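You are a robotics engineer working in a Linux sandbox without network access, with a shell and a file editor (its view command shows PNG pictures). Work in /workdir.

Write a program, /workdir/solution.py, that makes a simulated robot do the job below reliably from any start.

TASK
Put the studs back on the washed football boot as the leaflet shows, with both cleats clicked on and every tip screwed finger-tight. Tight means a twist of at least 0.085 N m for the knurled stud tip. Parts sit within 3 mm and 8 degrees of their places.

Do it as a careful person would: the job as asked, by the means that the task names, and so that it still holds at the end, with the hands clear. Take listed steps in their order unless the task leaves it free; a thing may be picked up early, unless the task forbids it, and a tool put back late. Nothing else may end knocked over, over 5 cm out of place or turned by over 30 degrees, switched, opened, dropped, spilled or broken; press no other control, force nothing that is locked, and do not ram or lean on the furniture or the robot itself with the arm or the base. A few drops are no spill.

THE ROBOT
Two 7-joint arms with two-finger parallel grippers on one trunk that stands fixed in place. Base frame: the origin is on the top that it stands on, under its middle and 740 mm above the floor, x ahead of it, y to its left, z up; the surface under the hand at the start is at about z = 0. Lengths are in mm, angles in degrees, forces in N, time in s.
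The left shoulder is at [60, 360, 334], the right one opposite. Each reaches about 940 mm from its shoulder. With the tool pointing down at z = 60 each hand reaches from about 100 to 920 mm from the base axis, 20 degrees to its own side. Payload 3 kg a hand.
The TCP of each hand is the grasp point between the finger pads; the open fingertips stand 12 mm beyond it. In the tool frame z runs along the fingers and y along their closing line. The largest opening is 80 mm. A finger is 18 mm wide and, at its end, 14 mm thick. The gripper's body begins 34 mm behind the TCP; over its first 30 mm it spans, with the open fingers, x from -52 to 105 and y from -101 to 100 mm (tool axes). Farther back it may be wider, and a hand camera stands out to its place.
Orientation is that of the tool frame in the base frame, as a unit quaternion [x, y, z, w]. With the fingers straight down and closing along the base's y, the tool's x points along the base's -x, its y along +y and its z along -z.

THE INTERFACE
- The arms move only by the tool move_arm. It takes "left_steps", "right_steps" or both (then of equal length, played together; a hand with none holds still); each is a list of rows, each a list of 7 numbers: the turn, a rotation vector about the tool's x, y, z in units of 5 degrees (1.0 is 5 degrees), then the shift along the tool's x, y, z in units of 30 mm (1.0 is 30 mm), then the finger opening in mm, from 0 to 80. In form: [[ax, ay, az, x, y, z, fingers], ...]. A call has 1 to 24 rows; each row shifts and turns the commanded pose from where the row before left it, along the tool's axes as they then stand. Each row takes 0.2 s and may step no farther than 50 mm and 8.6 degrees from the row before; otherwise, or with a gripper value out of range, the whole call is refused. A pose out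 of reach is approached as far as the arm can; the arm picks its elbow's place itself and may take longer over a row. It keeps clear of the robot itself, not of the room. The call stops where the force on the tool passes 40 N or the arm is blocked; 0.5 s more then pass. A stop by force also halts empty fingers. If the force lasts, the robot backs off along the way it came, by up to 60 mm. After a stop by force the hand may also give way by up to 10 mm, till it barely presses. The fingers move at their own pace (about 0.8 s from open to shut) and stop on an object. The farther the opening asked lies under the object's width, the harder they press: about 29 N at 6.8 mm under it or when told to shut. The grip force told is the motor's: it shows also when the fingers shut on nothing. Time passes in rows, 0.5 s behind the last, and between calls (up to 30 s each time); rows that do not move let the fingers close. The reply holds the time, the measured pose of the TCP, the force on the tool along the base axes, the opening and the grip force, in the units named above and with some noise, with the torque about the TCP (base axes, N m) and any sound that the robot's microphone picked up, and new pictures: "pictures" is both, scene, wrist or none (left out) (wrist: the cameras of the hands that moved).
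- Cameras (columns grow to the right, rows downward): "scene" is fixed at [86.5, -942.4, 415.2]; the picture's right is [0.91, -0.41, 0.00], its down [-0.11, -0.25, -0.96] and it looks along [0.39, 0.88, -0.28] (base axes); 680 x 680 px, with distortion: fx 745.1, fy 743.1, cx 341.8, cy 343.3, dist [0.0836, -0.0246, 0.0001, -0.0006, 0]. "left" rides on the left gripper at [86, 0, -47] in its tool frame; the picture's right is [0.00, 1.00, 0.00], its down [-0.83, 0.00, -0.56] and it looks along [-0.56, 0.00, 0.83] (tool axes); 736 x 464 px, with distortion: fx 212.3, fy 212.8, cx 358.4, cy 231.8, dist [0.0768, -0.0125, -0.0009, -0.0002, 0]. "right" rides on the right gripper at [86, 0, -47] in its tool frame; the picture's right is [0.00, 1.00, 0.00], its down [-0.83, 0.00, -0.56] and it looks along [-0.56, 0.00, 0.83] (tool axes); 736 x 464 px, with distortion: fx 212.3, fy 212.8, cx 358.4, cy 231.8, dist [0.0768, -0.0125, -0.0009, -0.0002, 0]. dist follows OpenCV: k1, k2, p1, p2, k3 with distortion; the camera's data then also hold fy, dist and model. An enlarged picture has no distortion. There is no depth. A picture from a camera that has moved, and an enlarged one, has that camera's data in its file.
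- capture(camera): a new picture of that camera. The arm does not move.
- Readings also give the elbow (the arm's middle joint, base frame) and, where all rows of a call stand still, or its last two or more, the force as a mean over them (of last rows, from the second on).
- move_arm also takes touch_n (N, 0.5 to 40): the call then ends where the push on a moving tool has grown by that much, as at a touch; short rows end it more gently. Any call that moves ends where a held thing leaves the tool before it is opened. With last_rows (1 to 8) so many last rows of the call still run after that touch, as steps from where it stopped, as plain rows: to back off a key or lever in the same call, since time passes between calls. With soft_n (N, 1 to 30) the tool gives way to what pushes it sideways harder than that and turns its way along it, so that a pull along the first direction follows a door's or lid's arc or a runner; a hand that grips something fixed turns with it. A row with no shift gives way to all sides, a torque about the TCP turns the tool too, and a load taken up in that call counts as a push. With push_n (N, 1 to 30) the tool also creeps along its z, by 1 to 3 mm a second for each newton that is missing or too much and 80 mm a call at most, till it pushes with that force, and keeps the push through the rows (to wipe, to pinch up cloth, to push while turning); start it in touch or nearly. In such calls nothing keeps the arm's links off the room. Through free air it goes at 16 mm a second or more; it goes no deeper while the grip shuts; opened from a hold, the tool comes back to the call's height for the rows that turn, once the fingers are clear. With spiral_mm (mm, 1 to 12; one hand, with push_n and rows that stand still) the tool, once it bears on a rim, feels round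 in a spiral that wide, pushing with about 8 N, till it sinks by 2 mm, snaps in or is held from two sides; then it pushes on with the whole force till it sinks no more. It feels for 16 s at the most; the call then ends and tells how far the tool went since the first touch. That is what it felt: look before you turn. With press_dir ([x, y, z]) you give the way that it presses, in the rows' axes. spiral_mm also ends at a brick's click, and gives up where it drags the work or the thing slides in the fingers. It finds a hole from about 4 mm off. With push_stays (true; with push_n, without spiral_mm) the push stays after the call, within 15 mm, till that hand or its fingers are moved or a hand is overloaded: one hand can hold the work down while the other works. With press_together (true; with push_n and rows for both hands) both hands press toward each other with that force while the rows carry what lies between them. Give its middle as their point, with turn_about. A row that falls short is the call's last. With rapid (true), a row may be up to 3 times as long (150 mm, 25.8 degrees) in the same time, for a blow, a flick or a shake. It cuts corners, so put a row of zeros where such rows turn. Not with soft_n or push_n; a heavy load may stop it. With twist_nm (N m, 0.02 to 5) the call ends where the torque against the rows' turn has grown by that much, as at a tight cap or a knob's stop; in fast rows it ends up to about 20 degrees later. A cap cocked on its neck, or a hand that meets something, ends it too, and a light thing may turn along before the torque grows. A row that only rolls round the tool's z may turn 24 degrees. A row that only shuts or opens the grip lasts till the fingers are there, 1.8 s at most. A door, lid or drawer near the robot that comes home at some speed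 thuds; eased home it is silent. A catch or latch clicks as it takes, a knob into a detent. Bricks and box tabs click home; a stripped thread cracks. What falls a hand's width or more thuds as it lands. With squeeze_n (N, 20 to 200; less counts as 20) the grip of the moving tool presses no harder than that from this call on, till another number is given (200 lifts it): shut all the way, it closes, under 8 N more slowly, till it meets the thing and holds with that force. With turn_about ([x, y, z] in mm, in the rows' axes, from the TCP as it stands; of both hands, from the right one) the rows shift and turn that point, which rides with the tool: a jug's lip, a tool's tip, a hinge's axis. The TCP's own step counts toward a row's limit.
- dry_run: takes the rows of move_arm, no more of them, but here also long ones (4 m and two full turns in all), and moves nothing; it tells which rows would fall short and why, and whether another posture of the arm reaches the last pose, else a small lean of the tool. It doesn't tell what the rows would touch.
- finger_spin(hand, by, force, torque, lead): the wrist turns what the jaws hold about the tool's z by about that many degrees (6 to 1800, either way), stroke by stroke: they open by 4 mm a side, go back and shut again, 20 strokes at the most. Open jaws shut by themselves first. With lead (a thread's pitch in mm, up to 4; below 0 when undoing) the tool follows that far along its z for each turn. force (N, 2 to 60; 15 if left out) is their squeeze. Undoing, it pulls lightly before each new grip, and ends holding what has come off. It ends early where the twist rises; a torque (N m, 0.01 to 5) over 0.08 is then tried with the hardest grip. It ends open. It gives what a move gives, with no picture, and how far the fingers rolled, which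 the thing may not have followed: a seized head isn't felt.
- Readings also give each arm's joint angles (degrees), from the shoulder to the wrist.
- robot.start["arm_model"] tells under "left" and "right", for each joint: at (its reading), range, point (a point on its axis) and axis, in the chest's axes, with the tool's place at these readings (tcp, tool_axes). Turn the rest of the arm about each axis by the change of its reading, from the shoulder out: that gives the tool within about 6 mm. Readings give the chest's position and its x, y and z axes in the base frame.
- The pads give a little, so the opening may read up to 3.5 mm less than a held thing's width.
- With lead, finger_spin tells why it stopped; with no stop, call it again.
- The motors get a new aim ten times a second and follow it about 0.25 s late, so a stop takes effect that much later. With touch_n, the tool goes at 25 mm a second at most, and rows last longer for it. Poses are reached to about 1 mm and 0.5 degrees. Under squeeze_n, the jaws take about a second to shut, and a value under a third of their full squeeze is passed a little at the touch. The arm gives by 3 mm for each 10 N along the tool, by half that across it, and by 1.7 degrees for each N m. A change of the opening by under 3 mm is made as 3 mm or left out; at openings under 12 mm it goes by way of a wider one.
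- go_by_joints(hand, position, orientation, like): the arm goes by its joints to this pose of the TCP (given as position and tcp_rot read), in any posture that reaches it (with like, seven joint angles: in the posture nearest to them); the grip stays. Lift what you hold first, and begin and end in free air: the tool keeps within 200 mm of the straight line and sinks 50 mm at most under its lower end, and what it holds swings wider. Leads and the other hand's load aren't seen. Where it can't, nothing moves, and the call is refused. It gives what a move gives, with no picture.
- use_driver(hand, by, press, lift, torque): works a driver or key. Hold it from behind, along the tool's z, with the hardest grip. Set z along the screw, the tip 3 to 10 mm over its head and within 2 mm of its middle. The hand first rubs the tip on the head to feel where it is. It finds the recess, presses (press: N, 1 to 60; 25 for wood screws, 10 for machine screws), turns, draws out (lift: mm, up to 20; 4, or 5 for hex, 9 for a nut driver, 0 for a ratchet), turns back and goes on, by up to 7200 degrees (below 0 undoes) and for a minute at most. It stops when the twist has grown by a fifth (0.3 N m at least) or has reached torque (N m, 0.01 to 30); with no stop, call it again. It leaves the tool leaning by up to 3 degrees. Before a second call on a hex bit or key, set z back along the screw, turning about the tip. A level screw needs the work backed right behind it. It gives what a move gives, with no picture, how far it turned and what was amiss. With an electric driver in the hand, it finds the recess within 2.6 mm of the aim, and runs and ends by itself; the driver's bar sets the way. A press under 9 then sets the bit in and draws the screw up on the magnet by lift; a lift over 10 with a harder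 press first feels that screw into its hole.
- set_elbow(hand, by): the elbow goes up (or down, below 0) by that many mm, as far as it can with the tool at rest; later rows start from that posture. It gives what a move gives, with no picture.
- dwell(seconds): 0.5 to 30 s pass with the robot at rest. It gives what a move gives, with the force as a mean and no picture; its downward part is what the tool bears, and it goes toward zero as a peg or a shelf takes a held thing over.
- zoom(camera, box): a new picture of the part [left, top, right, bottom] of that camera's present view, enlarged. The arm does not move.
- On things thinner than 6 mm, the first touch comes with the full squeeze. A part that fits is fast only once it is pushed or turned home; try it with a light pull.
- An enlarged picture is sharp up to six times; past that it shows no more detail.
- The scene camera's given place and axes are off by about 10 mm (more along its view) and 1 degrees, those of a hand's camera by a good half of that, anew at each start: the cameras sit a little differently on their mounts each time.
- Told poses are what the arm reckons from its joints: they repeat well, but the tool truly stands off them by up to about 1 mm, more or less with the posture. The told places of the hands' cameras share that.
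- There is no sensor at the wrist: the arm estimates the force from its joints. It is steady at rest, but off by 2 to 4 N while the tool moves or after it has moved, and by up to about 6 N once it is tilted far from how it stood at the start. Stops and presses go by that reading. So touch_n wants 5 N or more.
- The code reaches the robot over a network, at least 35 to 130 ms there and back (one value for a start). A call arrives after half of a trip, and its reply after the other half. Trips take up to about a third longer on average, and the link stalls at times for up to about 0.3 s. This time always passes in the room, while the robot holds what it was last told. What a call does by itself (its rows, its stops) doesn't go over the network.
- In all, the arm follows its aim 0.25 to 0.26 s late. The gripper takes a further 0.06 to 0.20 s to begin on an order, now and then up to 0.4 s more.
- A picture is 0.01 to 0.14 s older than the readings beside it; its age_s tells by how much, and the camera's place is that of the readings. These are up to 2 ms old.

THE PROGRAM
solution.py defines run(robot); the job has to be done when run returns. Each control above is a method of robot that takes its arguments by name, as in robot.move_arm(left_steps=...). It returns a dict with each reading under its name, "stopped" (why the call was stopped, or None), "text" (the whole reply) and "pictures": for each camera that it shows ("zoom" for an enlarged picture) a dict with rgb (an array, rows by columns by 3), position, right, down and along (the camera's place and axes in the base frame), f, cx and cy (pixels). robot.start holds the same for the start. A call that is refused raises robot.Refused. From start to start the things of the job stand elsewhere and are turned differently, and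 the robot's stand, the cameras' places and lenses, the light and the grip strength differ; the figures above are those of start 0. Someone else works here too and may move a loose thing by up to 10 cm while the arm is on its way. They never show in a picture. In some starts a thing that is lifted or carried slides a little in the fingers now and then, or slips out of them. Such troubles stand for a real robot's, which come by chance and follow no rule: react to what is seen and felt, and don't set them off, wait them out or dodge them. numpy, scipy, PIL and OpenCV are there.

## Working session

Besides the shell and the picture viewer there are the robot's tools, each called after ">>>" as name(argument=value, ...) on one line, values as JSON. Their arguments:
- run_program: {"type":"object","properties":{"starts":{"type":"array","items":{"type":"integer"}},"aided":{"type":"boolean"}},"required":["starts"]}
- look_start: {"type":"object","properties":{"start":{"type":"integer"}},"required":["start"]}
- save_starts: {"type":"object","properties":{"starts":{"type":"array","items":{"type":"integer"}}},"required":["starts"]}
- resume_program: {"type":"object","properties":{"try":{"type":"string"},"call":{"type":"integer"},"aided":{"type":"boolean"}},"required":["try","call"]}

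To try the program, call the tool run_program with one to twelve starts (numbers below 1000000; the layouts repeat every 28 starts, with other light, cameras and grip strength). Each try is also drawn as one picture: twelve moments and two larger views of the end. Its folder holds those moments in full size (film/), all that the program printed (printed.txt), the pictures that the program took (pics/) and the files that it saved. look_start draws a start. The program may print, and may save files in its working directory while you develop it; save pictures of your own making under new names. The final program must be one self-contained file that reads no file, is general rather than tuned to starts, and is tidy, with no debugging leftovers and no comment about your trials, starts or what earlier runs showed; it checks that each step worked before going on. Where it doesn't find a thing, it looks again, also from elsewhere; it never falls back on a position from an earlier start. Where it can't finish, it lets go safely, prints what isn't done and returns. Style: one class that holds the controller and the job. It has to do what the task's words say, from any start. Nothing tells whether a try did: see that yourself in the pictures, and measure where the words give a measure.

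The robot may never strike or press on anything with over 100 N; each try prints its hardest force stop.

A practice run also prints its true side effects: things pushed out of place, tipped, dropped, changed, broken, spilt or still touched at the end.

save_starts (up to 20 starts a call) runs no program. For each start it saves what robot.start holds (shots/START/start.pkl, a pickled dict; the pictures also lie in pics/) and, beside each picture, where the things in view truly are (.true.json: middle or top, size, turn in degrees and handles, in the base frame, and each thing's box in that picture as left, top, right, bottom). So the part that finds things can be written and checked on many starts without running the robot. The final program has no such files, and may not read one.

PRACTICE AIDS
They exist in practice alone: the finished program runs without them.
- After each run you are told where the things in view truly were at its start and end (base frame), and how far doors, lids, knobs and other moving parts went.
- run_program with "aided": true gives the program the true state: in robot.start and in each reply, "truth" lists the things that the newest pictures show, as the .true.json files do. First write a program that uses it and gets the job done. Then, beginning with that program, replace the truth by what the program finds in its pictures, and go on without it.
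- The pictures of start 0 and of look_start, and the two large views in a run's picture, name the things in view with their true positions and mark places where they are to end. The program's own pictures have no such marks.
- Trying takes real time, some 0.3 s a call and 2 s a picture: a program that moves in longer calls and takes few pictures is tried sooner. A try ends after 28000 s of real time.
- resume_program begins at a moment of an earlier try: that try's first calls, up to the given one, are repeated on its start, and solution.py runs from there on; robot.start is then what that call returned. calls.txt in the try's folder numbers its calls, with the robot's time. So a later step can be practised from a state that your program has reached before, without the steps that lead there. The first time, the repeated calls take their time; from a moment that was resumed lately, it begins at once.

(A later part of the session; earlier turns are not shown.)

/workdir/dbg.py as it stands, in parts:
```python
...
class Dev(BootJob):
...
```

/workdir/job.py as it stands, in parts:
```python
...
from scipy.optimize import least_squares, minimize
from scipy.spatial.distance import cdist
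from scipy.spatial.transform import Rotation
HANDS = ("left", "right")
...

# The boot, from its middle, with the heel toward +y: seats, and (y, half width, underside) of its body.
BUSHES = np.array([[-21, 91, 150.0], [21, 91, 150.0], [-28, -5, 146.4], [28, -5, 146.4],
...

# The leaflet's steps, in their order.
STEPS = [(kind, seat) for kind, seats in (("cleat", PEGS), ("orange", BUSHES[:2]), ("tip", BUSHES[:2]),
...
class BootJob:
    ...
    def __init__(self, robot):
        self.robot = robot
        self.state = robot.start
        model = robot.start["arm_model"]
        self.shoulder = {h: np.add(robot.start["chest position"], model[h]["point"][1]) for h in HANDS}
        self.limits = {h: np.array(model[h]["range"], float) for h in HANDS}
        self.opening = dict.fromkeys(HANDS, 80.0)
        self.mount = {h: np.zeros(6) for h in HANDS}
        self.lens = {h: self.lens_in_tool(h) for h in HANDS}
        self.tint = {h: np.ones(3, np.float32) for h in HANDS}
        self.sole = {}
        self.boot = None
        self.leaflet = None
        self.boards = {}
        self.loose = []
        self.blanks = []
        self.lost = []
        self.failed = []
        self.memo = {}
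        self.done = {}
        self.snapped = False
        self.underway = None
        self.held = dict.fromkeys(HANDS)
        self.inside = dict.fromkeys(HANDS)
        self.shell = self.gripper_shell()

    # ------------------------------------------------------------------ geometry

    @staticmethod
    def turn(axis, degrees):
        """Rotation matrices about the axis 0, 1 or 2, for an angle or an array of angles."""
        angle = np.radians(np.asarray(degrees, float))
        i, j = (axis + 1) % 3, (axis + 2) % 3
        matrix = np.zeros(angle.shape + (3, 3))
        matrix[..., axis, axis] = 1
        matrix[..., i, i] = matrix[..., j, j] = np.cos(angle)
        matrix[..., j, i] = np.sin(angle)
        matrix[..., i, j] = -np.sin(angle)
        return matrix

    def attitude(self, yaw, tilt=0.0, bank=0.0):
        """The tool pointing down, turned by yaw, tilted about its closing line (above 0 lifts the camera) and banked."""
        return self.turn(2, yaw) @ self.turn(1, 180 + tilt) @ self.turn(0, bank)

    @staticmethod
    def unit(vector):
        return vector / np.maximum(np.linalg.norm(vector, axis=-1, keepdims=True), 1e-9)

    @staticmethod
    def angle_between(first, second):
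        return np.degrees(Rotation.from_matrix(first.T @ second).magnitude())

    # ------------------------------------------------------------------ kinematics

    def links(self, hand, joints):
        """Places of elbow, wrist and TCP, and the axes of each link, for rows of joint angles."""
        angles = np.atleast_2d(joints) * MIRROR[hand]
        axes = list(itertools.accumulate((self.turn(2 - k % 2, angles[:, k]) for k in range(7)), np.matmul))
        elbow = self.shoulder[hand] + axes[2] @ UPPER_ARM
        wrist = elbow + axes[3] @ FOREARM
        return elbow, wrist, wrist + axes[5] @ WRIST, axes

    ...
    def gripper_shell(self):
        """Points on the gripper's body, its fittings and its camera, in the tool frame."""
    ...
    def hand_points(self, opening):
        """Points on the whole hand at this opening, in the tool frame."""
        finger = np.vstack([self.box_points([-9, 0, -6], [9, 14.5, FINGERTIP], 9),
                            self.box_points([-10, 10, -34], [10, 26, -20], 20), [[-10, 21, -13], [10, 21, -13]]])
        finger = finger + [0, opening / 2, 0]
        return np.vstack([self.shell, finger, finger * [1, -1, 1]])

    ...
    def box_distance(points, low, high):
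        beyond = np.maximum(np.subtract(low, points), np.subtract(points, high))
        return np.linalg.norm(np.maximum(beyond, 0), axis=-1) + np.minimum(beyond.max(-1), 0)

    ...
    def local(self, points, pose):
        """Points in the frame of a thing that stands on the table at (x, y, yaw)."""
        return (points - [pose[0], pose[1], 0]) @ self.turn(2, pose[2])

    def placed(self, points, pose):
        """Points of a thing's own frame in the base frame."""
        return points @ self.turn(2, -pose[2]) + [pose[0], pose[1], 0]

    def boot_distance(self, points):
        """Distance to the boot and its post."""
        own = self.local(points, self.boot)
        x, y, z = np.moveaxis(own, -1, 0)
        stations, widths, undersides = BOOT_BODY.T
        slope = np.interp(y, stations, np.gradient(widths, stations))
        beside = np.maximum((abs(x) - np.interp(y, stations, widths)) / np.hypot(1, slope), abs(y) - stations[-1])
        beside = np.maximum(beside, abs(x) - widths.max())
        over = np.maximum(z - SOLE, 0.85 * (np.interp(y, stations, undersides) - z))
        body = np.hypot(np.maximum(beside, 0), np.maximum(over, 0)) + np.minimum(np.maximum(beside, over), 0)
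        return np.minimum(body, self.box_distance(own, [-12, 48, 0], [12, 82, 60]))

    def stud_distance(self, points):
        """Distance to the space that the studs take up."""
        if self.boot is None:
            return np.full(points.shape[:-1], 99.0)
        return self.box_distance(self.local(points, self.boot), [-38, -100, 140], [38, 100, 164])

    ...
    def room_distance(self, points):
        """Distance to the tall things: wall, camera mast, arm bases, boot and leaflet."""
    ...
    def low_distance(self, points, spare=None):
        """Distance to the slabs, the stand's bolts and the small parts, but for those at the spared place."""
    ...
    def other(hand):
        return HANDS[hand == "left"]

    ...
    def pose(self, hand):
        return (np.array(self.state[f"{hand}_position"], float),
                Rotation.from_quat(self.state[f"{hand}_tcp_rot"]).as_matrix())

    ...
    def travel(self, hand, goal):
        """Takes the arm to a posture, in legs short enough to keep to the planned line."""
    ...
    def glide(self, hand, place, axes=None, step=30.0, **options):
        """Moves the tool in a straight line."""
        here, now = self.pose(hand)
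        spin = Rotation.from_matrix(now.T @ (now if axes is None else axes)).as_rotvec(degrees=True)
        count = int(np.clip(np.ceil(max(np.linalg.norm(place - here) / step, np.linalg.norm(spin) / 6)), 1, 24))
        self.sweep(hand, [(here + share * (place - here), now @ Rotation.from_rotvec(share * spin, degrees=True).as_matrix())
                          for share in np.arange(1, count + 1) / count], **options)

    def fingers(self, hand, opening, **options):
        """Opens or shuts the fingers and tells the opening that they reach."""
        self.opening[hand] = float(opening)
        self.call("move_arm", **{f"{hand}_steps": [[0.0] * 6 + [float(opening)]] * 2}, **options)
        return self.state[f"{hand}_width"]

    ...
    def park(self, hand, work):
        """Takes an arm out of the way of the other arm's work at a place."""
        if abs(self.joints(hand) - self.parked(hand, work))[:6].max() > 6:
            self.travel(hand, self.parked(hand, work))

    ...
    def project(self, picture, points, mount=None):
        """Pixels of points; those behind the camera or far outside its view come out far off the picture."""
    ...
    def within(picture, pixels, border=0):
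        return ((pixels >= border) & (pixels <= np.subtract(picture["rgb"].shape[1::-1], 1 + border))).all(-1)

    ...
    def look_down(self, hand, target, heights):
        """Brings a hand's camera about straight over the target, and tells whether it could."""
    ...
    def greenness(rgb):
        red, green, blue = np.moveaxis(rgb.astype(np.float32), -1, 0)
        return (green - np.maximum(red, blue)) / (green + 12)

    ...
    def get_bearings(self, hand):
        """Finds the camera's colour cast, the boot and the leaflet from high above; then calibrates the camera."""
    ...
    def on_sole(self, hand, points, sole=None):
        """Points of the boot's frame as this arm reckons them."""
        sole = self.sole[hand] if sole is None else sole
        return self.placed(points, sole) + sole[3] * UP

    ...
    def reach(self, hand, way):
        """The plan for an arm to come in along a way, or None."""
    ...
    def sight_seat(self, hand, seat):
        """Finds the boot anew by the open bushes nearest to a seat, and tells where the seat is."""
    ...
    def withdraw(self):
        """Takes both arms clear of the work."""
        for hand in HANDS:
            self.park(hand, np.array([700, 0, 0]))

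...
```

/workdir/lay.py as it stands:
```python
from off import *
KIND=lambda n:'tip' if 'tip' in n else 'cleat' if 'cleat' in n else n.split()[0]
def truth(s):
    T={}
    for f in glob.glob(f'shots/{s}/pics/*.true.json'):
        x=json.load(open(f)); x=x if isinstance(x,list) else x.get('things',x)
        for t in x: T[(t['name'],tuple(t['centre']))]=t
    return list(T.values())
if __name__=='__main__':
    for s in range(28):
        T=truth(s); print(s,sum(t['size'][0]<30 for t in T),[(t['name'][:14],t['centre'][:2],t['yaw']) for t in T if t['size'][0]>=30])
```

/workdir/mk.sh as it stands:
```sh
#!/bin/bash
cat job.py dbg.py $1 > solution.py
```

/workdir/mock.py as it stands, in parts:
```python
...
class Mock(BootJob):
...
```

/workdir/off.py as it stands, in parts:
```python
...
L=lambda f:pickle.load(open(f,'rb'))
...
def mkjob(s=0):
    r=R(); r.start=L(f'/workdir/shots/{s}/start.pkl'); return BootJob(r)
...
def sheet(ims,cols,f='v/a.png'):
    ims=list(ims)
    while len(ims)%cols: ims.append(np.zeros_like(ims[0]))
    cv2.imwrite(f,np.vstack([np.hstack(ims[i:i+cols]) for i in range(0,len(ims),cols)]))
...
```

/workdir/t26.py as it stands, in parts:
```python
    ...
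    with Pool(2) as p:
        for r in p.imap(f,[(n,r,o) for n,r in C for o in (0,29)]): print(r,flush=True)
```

>>> run_program(starts=[15,14])

```text
start 15: the program ran to its end; ended at 197 s after 137 calls; force stops 0; side effects: none; picture: runs/031_start15/film.png
truly, at the start (base frame, mm): orange stud collar middle [349.0, 300.0, 21.0], turned -80.0 degrees; orange stud collar middle [358.0, 250.0, 21.0], turned -80.0 degrees; white stud collar middle [366.0, 201.0, 20.0], turned -80.0 degrees; white stud collar middle [374.0, 152.0, 20.0], turned -80.0 degrees; white stud collar middle [399.0, 308.0, 20.0], turned -80.0 degrees; white stud collar middle [407.0, 259.0, 20.0], turned -80.0 degrees; blue cleat middle [252.0, 356.0, 7.0], turned -28.0 degrees; blue cleat middle [232.0, 306.0, 7.0], turned -170.0 degrees; knurled stud tip middle [385.0, -423.0, 8.0], turned -156.0 degrees; knurled stud tip middle [412.0, -44.0, 8.0], turned 21.0 degrees; knurled stud tip middle [338.0, -447.0, 8.0], turned -106.0 degrees; knurled stud tip middle [351.0, -389.0, 8.0], turned -170.0 degrees; football boot middle [290.0, -50.0, 96.0], turned -90.0 degrees; boot leaflet middle [653.0, -259.0, 133.0], turned -89.0 degrees
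truly, at the end (base frame, mm): orange stud collar middle [349.0, 300.0, 21.0], turned -80.0 degrees; orange stud collar middle [358.0, 250.0, 21.0], turned -80.0 degrees; white stud collar middle [366.0, 201.0, 20.0], turned -80.0 degrees; white stud collar middle [374.0, 152.0, 20.0], turned -80.0 degrees; white stud collar middle [399.0, 308.0, 20.0], turned -80.0 degrees; white stud collar middle [407.0, 259.0, 20.0], turned -80.0 degrees; blue cleat middle [252.0, 356.0, 7.0], turned -28.0 degrees; blue cleat middle [232.0, 306.0, 7.0], turned -170.0 degrees; knurled stud tip middle [385.0, -423.0, 8.0], turned -156.0 degrees; knurled stud tip middle [412.0, -44.0, 8.0], turned 21.0 degrees; knurled stud tip middle [195.0, -103.0, 8.0], turned 100.0 degrees; knurled stud tip middle [338.0, -447.0, 8.0], turned -106.0 degrees; knurled stud tip middle [249.0, -228.0, 8.0], turned -76.0 degrees; knurled stud tip middle [351.0, -389.0, 8.0], turned -170.0 degrees
90 left (-38, 300, 60, 0)
270 right (-50, 300, 60, 0)
120 right (-50, 300, 60, 0)
60 none
240 right (-50, 300, 60, 0)
300 right (-25, 300, 60, 0)
0 none
30 left (-38, 300, 60, 25)
330 right (-50, 200, 130, -25)
150 left (-50, 250, 60, 0)
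210 right (-50, 250, 60, 0)
105 left (-38, 300, 60, 0)
255 right (-50, 250, 60, 0)

start 14: the program ran to its end; ended at 171 s after 123 calls; force stops 0; side effects: none; picture: runs/031_start14/film.png
truly, at the start (base frame, mm): orange stud collar middle [381.0, 212.0, 21.0], turned -130.0 degrees; orange stud collar middle [349.0, 174.0, 21.0], turned -130.0 degrees; white stud collar middle [317.0, 135.0, 20.0], turned -130.0 degrees; white stud collar middle [285.0, 97.0, 20.0], turned -130.0 degrees; white stud collar middle [420.0, 180.0, 20.0], turned -130.0 degrees; white stud collar middle [388.0, 142.0, 20.0], turned -130.0 degrees; blue cleat middle [210.0, -98.0, 7.0], turned -94.0 degrees; blue cleat middle [236.0, -239.0, 7.0], turned -20.0 degrees; knurled stud tip middle [335.0, -522.0, 8.0], turned -105.0 degrees; knurled stud tip middle [259.0, -77.0, 18.0], turned -143.0 degrees; knurled stud tip middle [400.0, -261.0, 8.0], turned 6.0 degrees; knurled stud tip middle [375.0, -158.0, 8.0], turned -97.0 degrees; knurled stud tip middle [300.0, -496.0, 8.0], turned 85.0 degrees; boot leaflet middle [566.0, -318.0, 133.0], turned -89.0 degrees; drilled block middle [355.0, -335.0, 9.0], turned -80.0 degrees; football boot middle [290.0, -150.0, 96.0], turned -90.0 degrees
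truly, at the end (base frame, mm): orange stud collar middle [381.0, 212.0, 21.0], turned -130.0 degrees; orange stud collar middle [349.0, 174.0, 21.0], turned -130.0 degrees; white stud collar middle [317.0, 135.0, 20.0], turned -130.0 degrees; white stud collar middle [285.0, 97.0, 20.0], turned -130.0 degrees; white stud collar middle [420.0, 180.0, 20.0], turned -130.0 degrees; white stud collar middle [388.0, 142.0, 20.0], turned -130.0 degrees; blue cleat middle [210.0, -98.0, 7.0], turned -94.0 degrees; blue cleat middle [236.0, -239.0, 7.0], turned -20.0 degrees; knurled stud tip middle [335.0, -522.0, 8.0], turned -105.0 degrees; knurled stud tip middle [259.0, -77.0, 18.0], turned -143.0 degrees; knurled stud tip middle [400.0, -261.0, 8.0], turned 6.0 degrees; knurled stud tip middle [375.0, -158.0, 8.0], turned -97.0 degrees; knurled stud tip middle [300.0, -496.0, 8.0], turned 85.0 degrees; knurled stud tip middle [272.0, -530.0, 8.0], turned 158.0 degrees
90 right (-50, 300, 60, 25)
270 right (-50, 300, 60, 0)
120 right (-38, 300, 90, 0)
60 none
240 right (-50, 250, 60, 0)
300 right (-50, 250, 130, -25)
0 left (-25, 200, 60, -25)
30 none
330 right (-38, 200, 130, -25)
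150 right (-50, 200, 130, 25)
210 left (-38, 250, 60, -25)
105 right (-50, 300, 60, 0)
255 right (-50, 250, 60, 0)
```

```bash
cd /workdir && cat > t27.py <<'E'
from off import *
def load(s):
    d=L(f'runs/031_start{s}/boot.pkl'); j=mkjob(s)
    for k in ('mount','boot','sole','leaflet'): setattr(j,k,d[k])
    return j,d['pics']
if __name__=='__main__':
    j,P=load(15); ims=[np.clip(p['rgb'][...,::-1]*1.5,0,255).astype('uint8') for p in P]
    j,P=load(14); ims+=[np.clip(P[k]['rgb'][...,::-1]*1.5,0,255).astype('uint8') for k in (5,)]
    sheet([cv2.resize(i,(640,400)) for i in ims],3)
E
python t27.py
```

```text
(no output)
```

View /workdir/v/a.png

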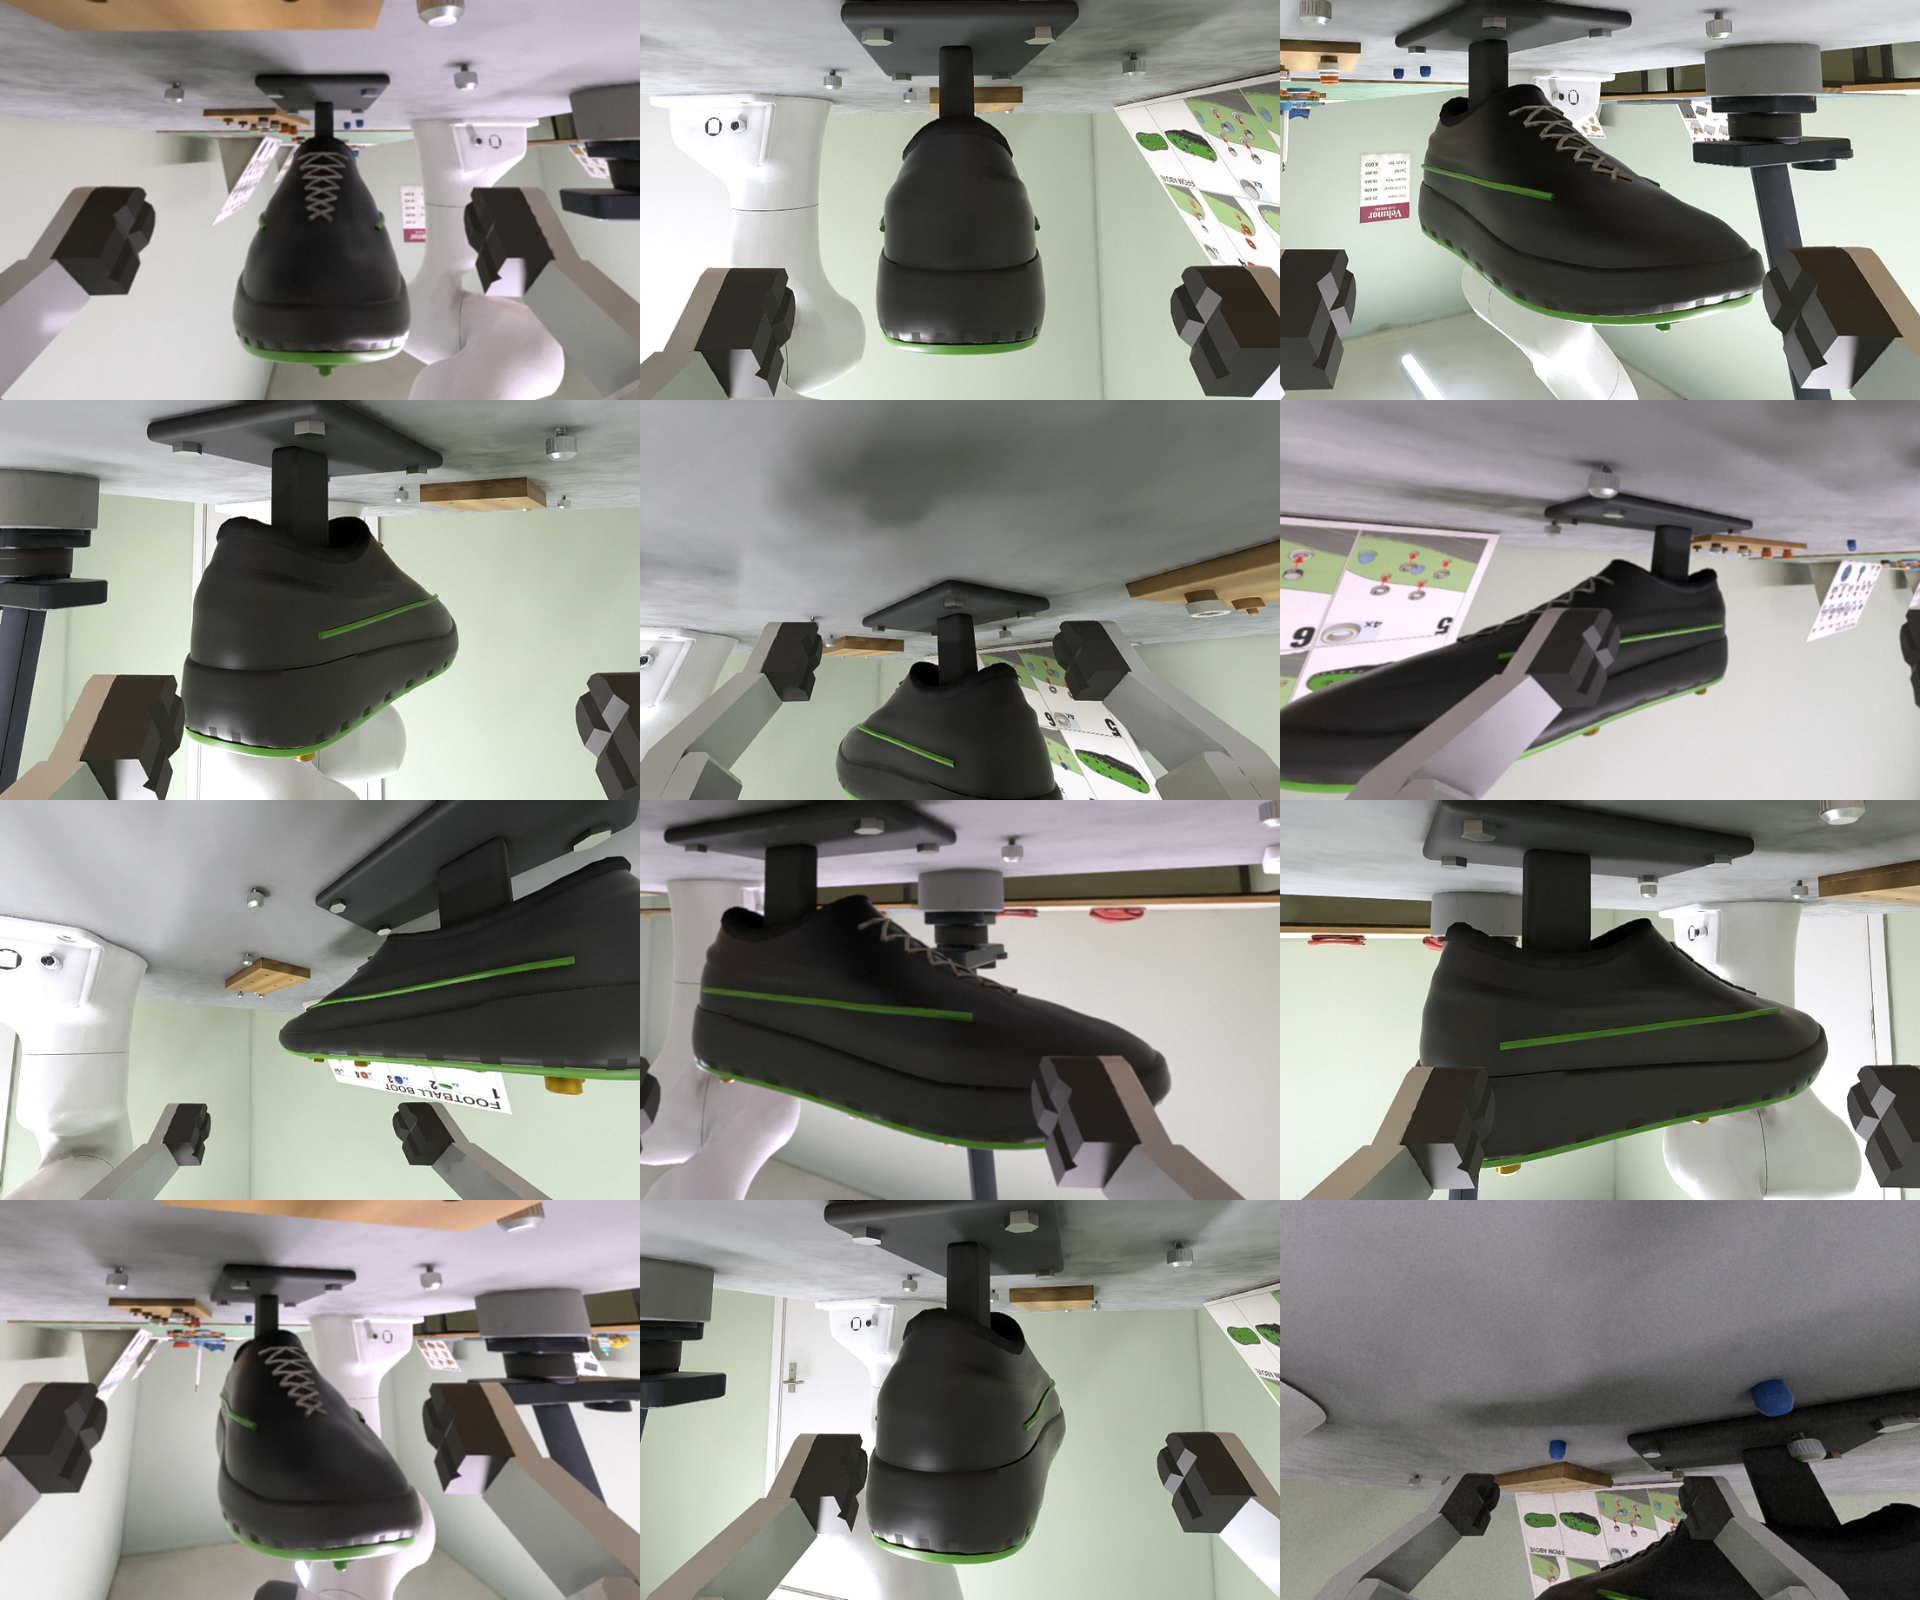

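```bash
cd /workdir && cat > t28.py <<'E'
from t27 import *
from scipy.ndimage import binary_fill_holes
xs=np.arange(-52,53,1.);ys=np.arange(-135,136,5.);zs=np.arange(30,146,1.)
G=np.stack(np.meshgrid(xs,ys,zs,indexing='ij'),-1); out=np.zeros(G.shape[:3],int); ims=[]
j,P=load(15)
for p in P:
    rgb=p['rgb']; h=p['hand']
    m=(rgb.mean(2)<62)|(j.greenness(rgb)>.3)
    m=binary_fill_holes(cv2.morphologyEx(m.astype('uint8'),cv2.MORPH_CLOSE,np.ones((7,7)))).astype('uint8')
    _,_,tcp,ax=j.links(h,p['arms'][h]); F=j.hand_points(80)[len(j.shell):]
    for f in (F[:len(F)//2],F[len(F)//2:]):
        px=j.project(p,f@ax[6][0].T+tcp[0]); fm=np.zeros_like(m); cv2.fillConvexPoly(fm,cv2.convexHull(px.astype('int32')),1); m|=cv2.dilate(fm,np.ones((25,25)))
    px=j.project(p,j.on_sole(h,G)); ok=j.within(p,px,1); q=np.round(px).astype(int)
    o=np.zeros(G.shape[:3],bool); o[ok]=m[q[ok][:,1],q[ok][:,0]]==0; out+=o
    ims.append(cv2.resize(np.clip(rgb[...,::-1]*1.5+m[...,None]*[0,0,60],0,255).astype('uint8'),(400,250)))
V=out==0; pickle.dump((xs,ys,zs,V),open('v/hull.pkl','wb')); sheet(ims,4)
print('   z',*[f'{z:7d}' for z in range(40,141,10)])
for k,y in enumerate(ys):
    if k%2: 
        print(f'{y:4.0f}',*[(f'{xs[V[:,k,z-30]].min():3.0f}/{xs[V[:,k,z-30]].max():3.0f}' if V[:,k,z-30].any() else '       ') for z in range(40,141,10)], zs[V[:,k].any(0)].min() if V[:,k].any() else '')
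E
python t28.py
```

```text
   z      40      50      60      70      80      90     100     110     120     130     140
-130                                                                   9/  9                 115.0
-120                                                         -16/  9 -25/ 10                 107.0
-110                                                         -20/ 14 -30/ 27   1/ 20         103.0
-100                                                 -12/ -6 -25/ 14 -36/ 32 -25/ 20         100.0
 -90                                                 -17/  9 -29/ 27 -39/ 36 -38/ 20 -13/ 12 96.0
 -80                                                 -24/ 17 -37/ 31 -42/ 25 -41/ 38 -16/ 28 93.0
 -70                                         -12/  7 -27/ 22 -38/ 34 -44/ 25 -43/ 40 -32/ 16 88.0
 -60                                         -20/ 16 -31/ 32 -36/ 36 -44/ 42 -45/ 43 -40/ 38 85.0
 -50                                  -9/ -1 -26/ 24 -38/ 36 -40/ 37 -43/ 25 -47/ 42 -41/ 40 79.0
 -40                                 -16/ 14 -30/ 26 -38/ 37 -41/ 38 -44/ 43 -48/ 42 -43/ 29 74.0
 -30                                 -21/ 21 -34/ 27 -37/ 37 -42/ 30 -45/ 44 -47/ 43 -51/ 29 71.0
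 -20                         -14/ 15 -26/ 25 -35/ 27 -39/ 38 -43/ 30 -45/ 44 -46/ 42 -23/ 28 65.0
 -10                  -8/  8 -21/ 20 -29/ 30 -36/ 33 -41/ 37 -44/ 29 -45/ 42 -48/ 42 -29/ 29 58.0
   0                 -18/ 18 -24/ 25 -31/ 31 -36/ 34 -43/ 36 -45/ 30 -44/ 41 -48/ 32 -14/ 29 52.0
  10         -14/ 13 -21/ 22 -27/ 27 -32/ 32 -37/ 30 -42/ 34 -46/ 30 -42/ 40 -47/ 32 -22/ 30 43.0
  20         -19/ 18 -25/ 23 -27/ 28 -32/ 31 -38/ 40 -42/ 42 -46/ 40 -41/ 34 -45/ 31 -26/ 31 44.0
  30         -11/ 20 -25/ 25 -28/ 28 -32/ 30 -38/ 30 -41/ 34 -45/ 39 -40/ 33 -44/ 32 -23/ 32 46.0
  40         -20/ 20 -26/ 26 -28/ 27 -32/ 29 -38/ 29 -40/ 34 -40/ 39 -43/ 35 -43/ 33 -32/ 32 45.0
  50  -9/  8 -19/ 12 -27/ 26 -28/ 26 -32/ 27 -37/ 28 -41/ 33 -38/ 39 -42/ 34 -42/ 34 -30/ 33 30.0
  60  -9/  9 -18/ 17 -27/ 27 -27/ 24 -32/ 26 -37/ 27 -41/ 32 -37/ 38 -40/ 35 -41/ 34 -32/ 33 30.0
  70  -9/  8 -17/ 15 -26/ 25 -27/ 23 -32/ 24 -36/ 25 -40/ 32 -36/ 36 -39/ 35 -40/ 28 -40/ 34 30.0
  80  -6/  4  -5/ 16 -25/ 24 -26/ 22 -31/ 23 -35/ 24 -39/ 31 -38/ 26 -38/ 34 -38/ 27 -38/ 33 30.0
  90           7/ 14 -25/ 22 -26/ 20 -31/ 21 -34/ 22 -34/ 32 -37/ 26 -37/ 33 -37/ 31 -33/ 31 49.0
 100          -7/  3 -22/ 21 -24/ 19 -30/ 19 -33/ 21 -33/ 22 -35/ 26 -35/ 33 -36/ 30  -8/ 29 49.0
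 110         -11/ 10 -14/ 13 -20/ 17 -25/ 18 -27/ 19 -28/ 21 -32/ 25 -32/ 22 -32/ 30  -1/ 23 47.0
 120                          -8/  7 -15/ 12 -17/ 15 -18/ 16 -21/ 21 -23/ 21 -23/ 24         53.0
 130                                                          -9/ 10 -13/ 15   8/ 16         101.0
```

View /workdir/v/a.png

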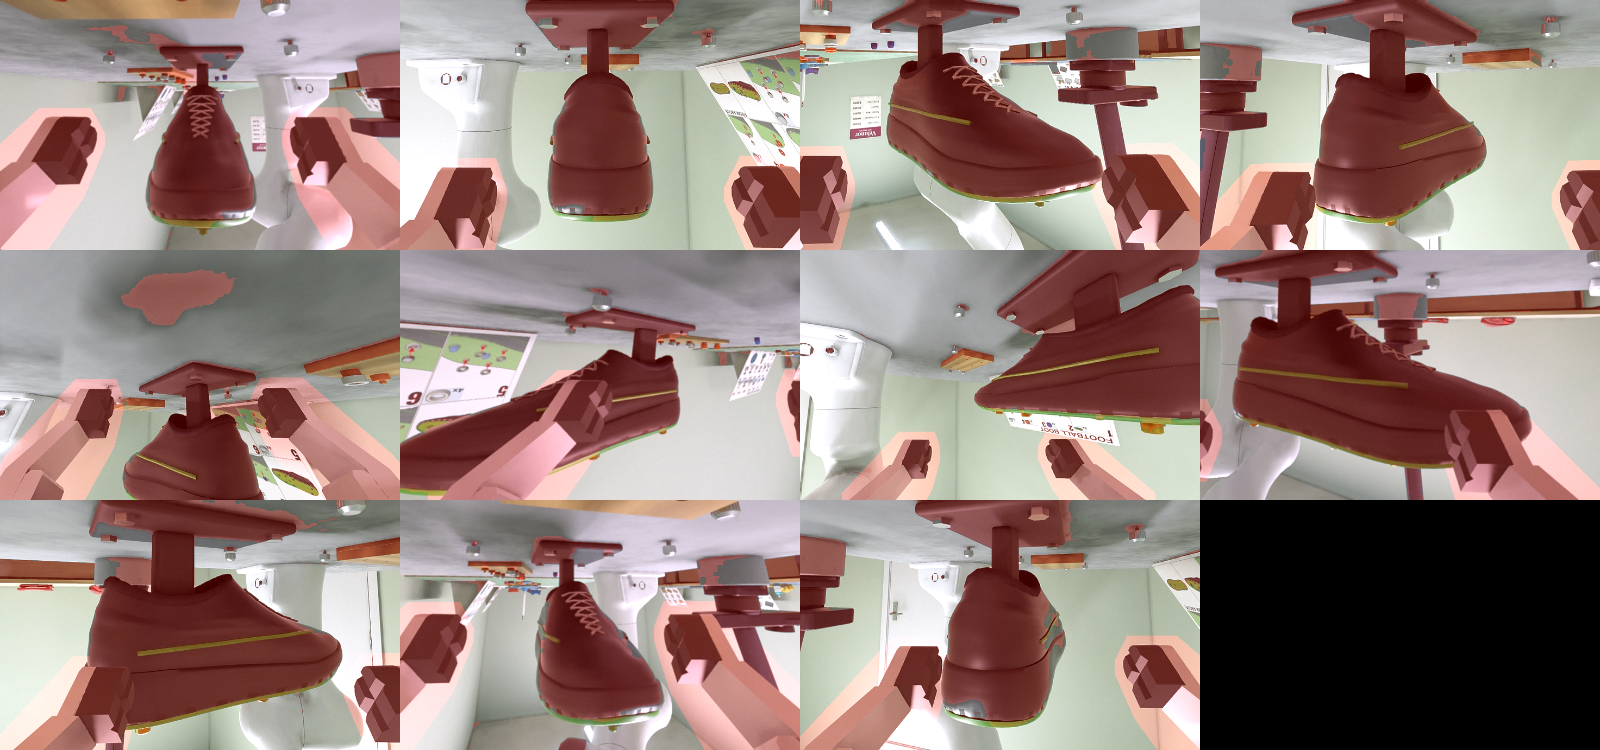

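```bash
cd /workdir && python - <<'E'
s=open('job.py').read()
def rep(a,b):
    global s
    assert s.count(a)==1,(s.count(a),a)
    s=s.replace(a,b)
a=s.index('# The boot, from its middle'); b=s.index('# The leaflet\'s steps')
s=s[:a]+'''# The boot, from its middle, with the heel toward +y: its seats, the height of a bush's rim and of the sole, the
# stand's bolts, and sections of its body as (y, half width, level where it narrows, underside, half width there).
BUSHES = np.array([[-21, 91, 150.0], [21, 91, 150.0], [-28, -5, 146.4], [28, -5, 146.4],
                   [-29, -50, 146.4], [29, -50, 146.4]])
PEGS = np.array([[0, -27, 147.3], [-3, -90, 147.3]])
RIM = 1.1
SOLE = 141.0
BOLTS = np.array([[x, y, 12] for x in (-38, 38) for y in (-9, 119)])
SECTIONS = [(-131, 8, 115, 110, 4), (-120, 25, 116, 105, 14), (-100, 38, 118, 97, 16), (-70, 46, 116, 86, 18),
            (-45, 48, 112, 75, 20), (-20, 46, 106, 63, 20), (10, 43, 98, 41, 18), (80, 39, 98, 42, 23),
            (100, 37, 98, 42, 20), (115, 29, 98, 43, 13), (125, 16, 100, 55, 6), (130, 6, 100, 95, 3)]

'''+s[b:]
a=s.index('    def boot_distance('); b=s.index('    def stud_distance(')
s=s[:a]+'''    @staticmethod
    def hull_planes(sections):
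        """The planes that bound the boot's body between these sections."""
        corners = [(side * x, y, z) for y, width, level, underside, narrow in sections for side in (-1, 1)
                   for x, z in ((width, SOLE), (width, level), (narrow, underside))]
        return np.unique(ConvexHull(corners).equations.round(3), axis=0)

    def boot_distance(self, points):
        """Distance to the boot and its post."""
        own = self.local(points, self.boot)
        found = np.minimum(self.box_distance(own, [-48, -131, 41], [48, 130, SOLE]),
                           self.box_distance(own, [-10, 49, 0], [10, 81, 60]))
        near = own[found < 30]
        body = np.min([(near @ planes[:, :3].T + planes[:, 3]).max(1) for planes in self.hulls], axis=0)
        found[found < 30] = np.maximum(found[found < 30], np.minimum(body, self.box_distance(near, [-10, 49, 0], [10, 81, 60])))
        return found

'''+s[b:]
rep('from scipy.spatial.distance','from scipy.spatial import ConvexHull\nfrom scipy.spatial.distance')
rep('''        self.shell = self.gripper_shell()
''','''        self.shell = self.gripper_shell()
        self.hulls = self.hull_planes(SECTIONS[:6]), self.hull_planes(SECTIONS[5:])
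''')
open('job.py','w').write(s)
E
cat > exp24.py <<'E'
def run(robot):
    j = Dev(robot)
    for h in HANDS: j.get_bearings(h)
    for x, y, z in ((27, 50, 62), (20, 10, 52), (25, -60, 92), (24, 95, 62), (-27, 50, 62), (-25, -60, 92), (0, -85, 97), (0, 122, 60)):
        best = None; pt = j.placed(np.array([x, y, z], float), j.boot)
        base = 180 if x > 0 else 0 if x < 0 else 90 if y < 0 else 270
        for h in HANDS:
            for off, tilt in itertools.product((0, 20, -20, 40, -40), (70, 80, 95)):
                A = j.attitude(base + 180 + off, tilt)
                places = pt - np.outer([12, 30, 50, 70], A[:, 2])
                P = j.hand_points(0) @ A.T + places[0]
                if j.room_distance(P[:len(j.shell)]).min() < 12 or P[:, 2].min() < 8 or j.low_distance(P).min() < 6: continue
                pl = j.reach(h, dict(places=places, axes=A, cost=abs(off) / 20))
                if pl and (best is None or pl['cost'] < best['cost']): best = pl
        if best is None: print(x, y, z, 'none'); continue
        h = best['hand']
        try:
            j.park(j.other(h), pt); j.fingers(h, 0); j.travel(h, best['door']); j.glide(h, best['places'][1] - 8 * best['axes'][:, 2], best['axes'])
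            j.glide(h, best['places'][0] + 6 * best['axes'][:, 2], best['axes'], step=1.5, touch_n=5)
            p, A = j.pose(h); P = j.hand_points(0) @ A.T + p; F = j.state[h + '_ft_force']; st = j.state['stopped']
            j.glide(h, best['door'] is None or best['places'][-1])
            d0 = j.boot_distance(P).min(); b0 = j.boot.copy()
            j.fingers(h, 40); j.look_down(h, j.placed(np.array([0, 0, 146.]), j.boot), (200, 240)); j.sight_seat(h, PEGS[0])
            print(x, y, z, h, A[:, 2].round(1), 'model gap', d0.round(1), j.boot_distance(P).min().round(1), F, bool(st), j.boot - b0)
        except Trouble as e: print(x, y, z, e)
    j.withdraw()
E
./mk.sh exp24.py; python -c "
from mock import *
j=Mock(0); print([len(h) for h in j.hulls]); print(j.boot_distance(j.placed(np.array([[27,50,62.],[0,0,200],[70,0,120],[25,-60,92]]),j.boot)))"
```

```text
[33, 46]
[-2.98 59.   25.37 -3.58]
```

>>> run_program(starts=[15])

```text
start 15: the program ran to its end; ended at 146 s after 104 calls; force stops 0; side effects: none; picture: runs/032_start15/film.png
truly, at the start (base frame, mm): orange stud collar middle [349.0, 300.0, 21.0], turned -80.0 degrees; orange stud collar middle [358.0, 250.0, 21.0], turned -80.0 degrees; white stud collar middle [366.0, 201.0, 20.0], turned -80.0 degrees; white stud collar middle [374.0, 152.0, 20.0], turned -80.0 degrees; white stud collar middle [399.0, 308.0, 20.0], turned -80.0 degrees; white stud collar middle [407.0, 259.0, 20.0], turned -80.0 degrees; blue cleat middle [252.0, 356.0, 7.0], turned -28.0 degrees; blue cleat middle [232.0, 306.0, 7.0], turned -170.0 degrees; knurled stud tip middle [385.0, -423.0, 8.0], turned -156.0 degrees; knurled stud tip middle [412.0, -44.0, 8.0], turned 21.0 degrees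; knurled stud tip middle [338.0, -447.0, 8.0], turned -106.0 degrees; knurled stud tip middle [351.0, -389.0, 8.0], turned -170.0 degrees; football boot middle [290.0, -50.0, 96.0], turned -90.0 degrees; boot leaflet middle [653.0, -259.0, 133.0], turned -89.0 degrees
truly, at the end (base frame, mm): orange stud collar middle [349.0, 300.0, 21.0], turned -80.0 degrees; orange stud collar middle [358.0, 250.0, 21.0], turned -80.0 degrees; white stud collar middle [366.0, 201.0, 20.0], turned -80.0 degrees; white stud collar middle [374.0, 152.0, 20.0], turned -80.0 degrees; white stud collar middle [399.0, 308.0, 20.0], turned -80.0 degrees; white stud collar middle [407.0, 259.0, 20.0], turned -80.0 degrees; blue cleat middle [252.0, 356.0, 7.0], turned -28.0 degrees; blue cleat middle [232.0, 306.0, 7.0], turned -170.0 degrees; knurled stud tip middle [385.0, -423.0, 8.0], turned -156.0 degrees; knurled stud tip middle [412.0, -44.0, 8.0], turned 21.0 degrees; knurled stud tip middle [195.0, -103.0, 8.0], turned 100.0 degrees; knurled stud tip middle [338.0, -447.0, 8.0], turned -106.0 degrees; knurled stud tip middle [249.0, -228.0, 8.0], turned -76.0 degrees; knurled stud tip middle [351.0, -389.0, 8.0], turned -170.0 degrees
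27 50 62 left [-0.9 -0.3 -0.2] model gap -7.8 -4.3 [-0.4, -2.0, 0.0] True [-1.9 -0.5  1.6]
20 10 52 none
25 -60 92 none
24 95 62 left [-0.9  0.  -0.3] model gap -3.7 -3.6 [-2.8, -1.1, 0.2] True [-0.   0.1  0.1]
-27 50 62 none
-25 -60 92 right [ 0.9  0.  -0.3] model gap -3.7 -2.4 [-3.8, -1.6, 1.0] True [ 2.9 -0.9 -1.8]
0 -85 97 none
0 122 60 right [-0.  -0.9 -0.3] model gap -8.7 -5.8 [-5.6, -4.3, 0.8] True [-1.4 -2.9 -0.7]
```

```bash
cd /workdir && sed -i 's/for o in (0,29)\]/for o in (0,)]+[(10,(79,-74),29),(14,(-31,73),29)]/' t26.py && timeout 550 python t26.py
```

```text
10 (79, -74) off0: 1.9 [202 -29 -11   3   0  10] lr ; -1.1 [136 -14  10   0   0   9] lr
10 (-59, 63) off0: 8.6 [ -3 -32  -1  -1   0  11] lr ; 3.8 [182  53   4  -6   0  11] lr
8 (-74, 20) off0: 15.3 [ -2 -30   0   1   0  11] lr
11 (-40, -115) off0: 8.4 [ 37 -32   0   3   0  10] l ; 6.9 [357 -33  -7   6   0  11] lr ; 6.1 [ 91 -33   8   6   0  11] lr
24 (61, -141) off0: 7.9 [347   4 -13  -2   0  11] lr ; 4.7 [120  -1  -9   3   0  10] lr ; 3.6 [189 -26  -3   6   0  11] 
14 (-31, 73) off0: 1.2 [123  59  24  -5   0  11]  ; 0.7 [160  64   9  -6   0  11]  ; 0.5 [194  63 -12  -6   0  11] 
5 (-73, -55) off0: 15.7 [  0 -30  -1   4   0  11] r
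5 (67, -1) off0: 11.8 [177 -31   0   3   0  11] lr ; 4.7 [15 51 -2 -6  0  9] lr
10 (79, -74) off29: 6.7 [197 -29   1   2  29  10]  ; 0.3 [139 -13   2  -6 -24   8] lr
14 (-31, 73) off29: 3.7 [152  62   0  -6 -29  11]  ; 1.4 [174  64  -1  -6  -6  11] 
```

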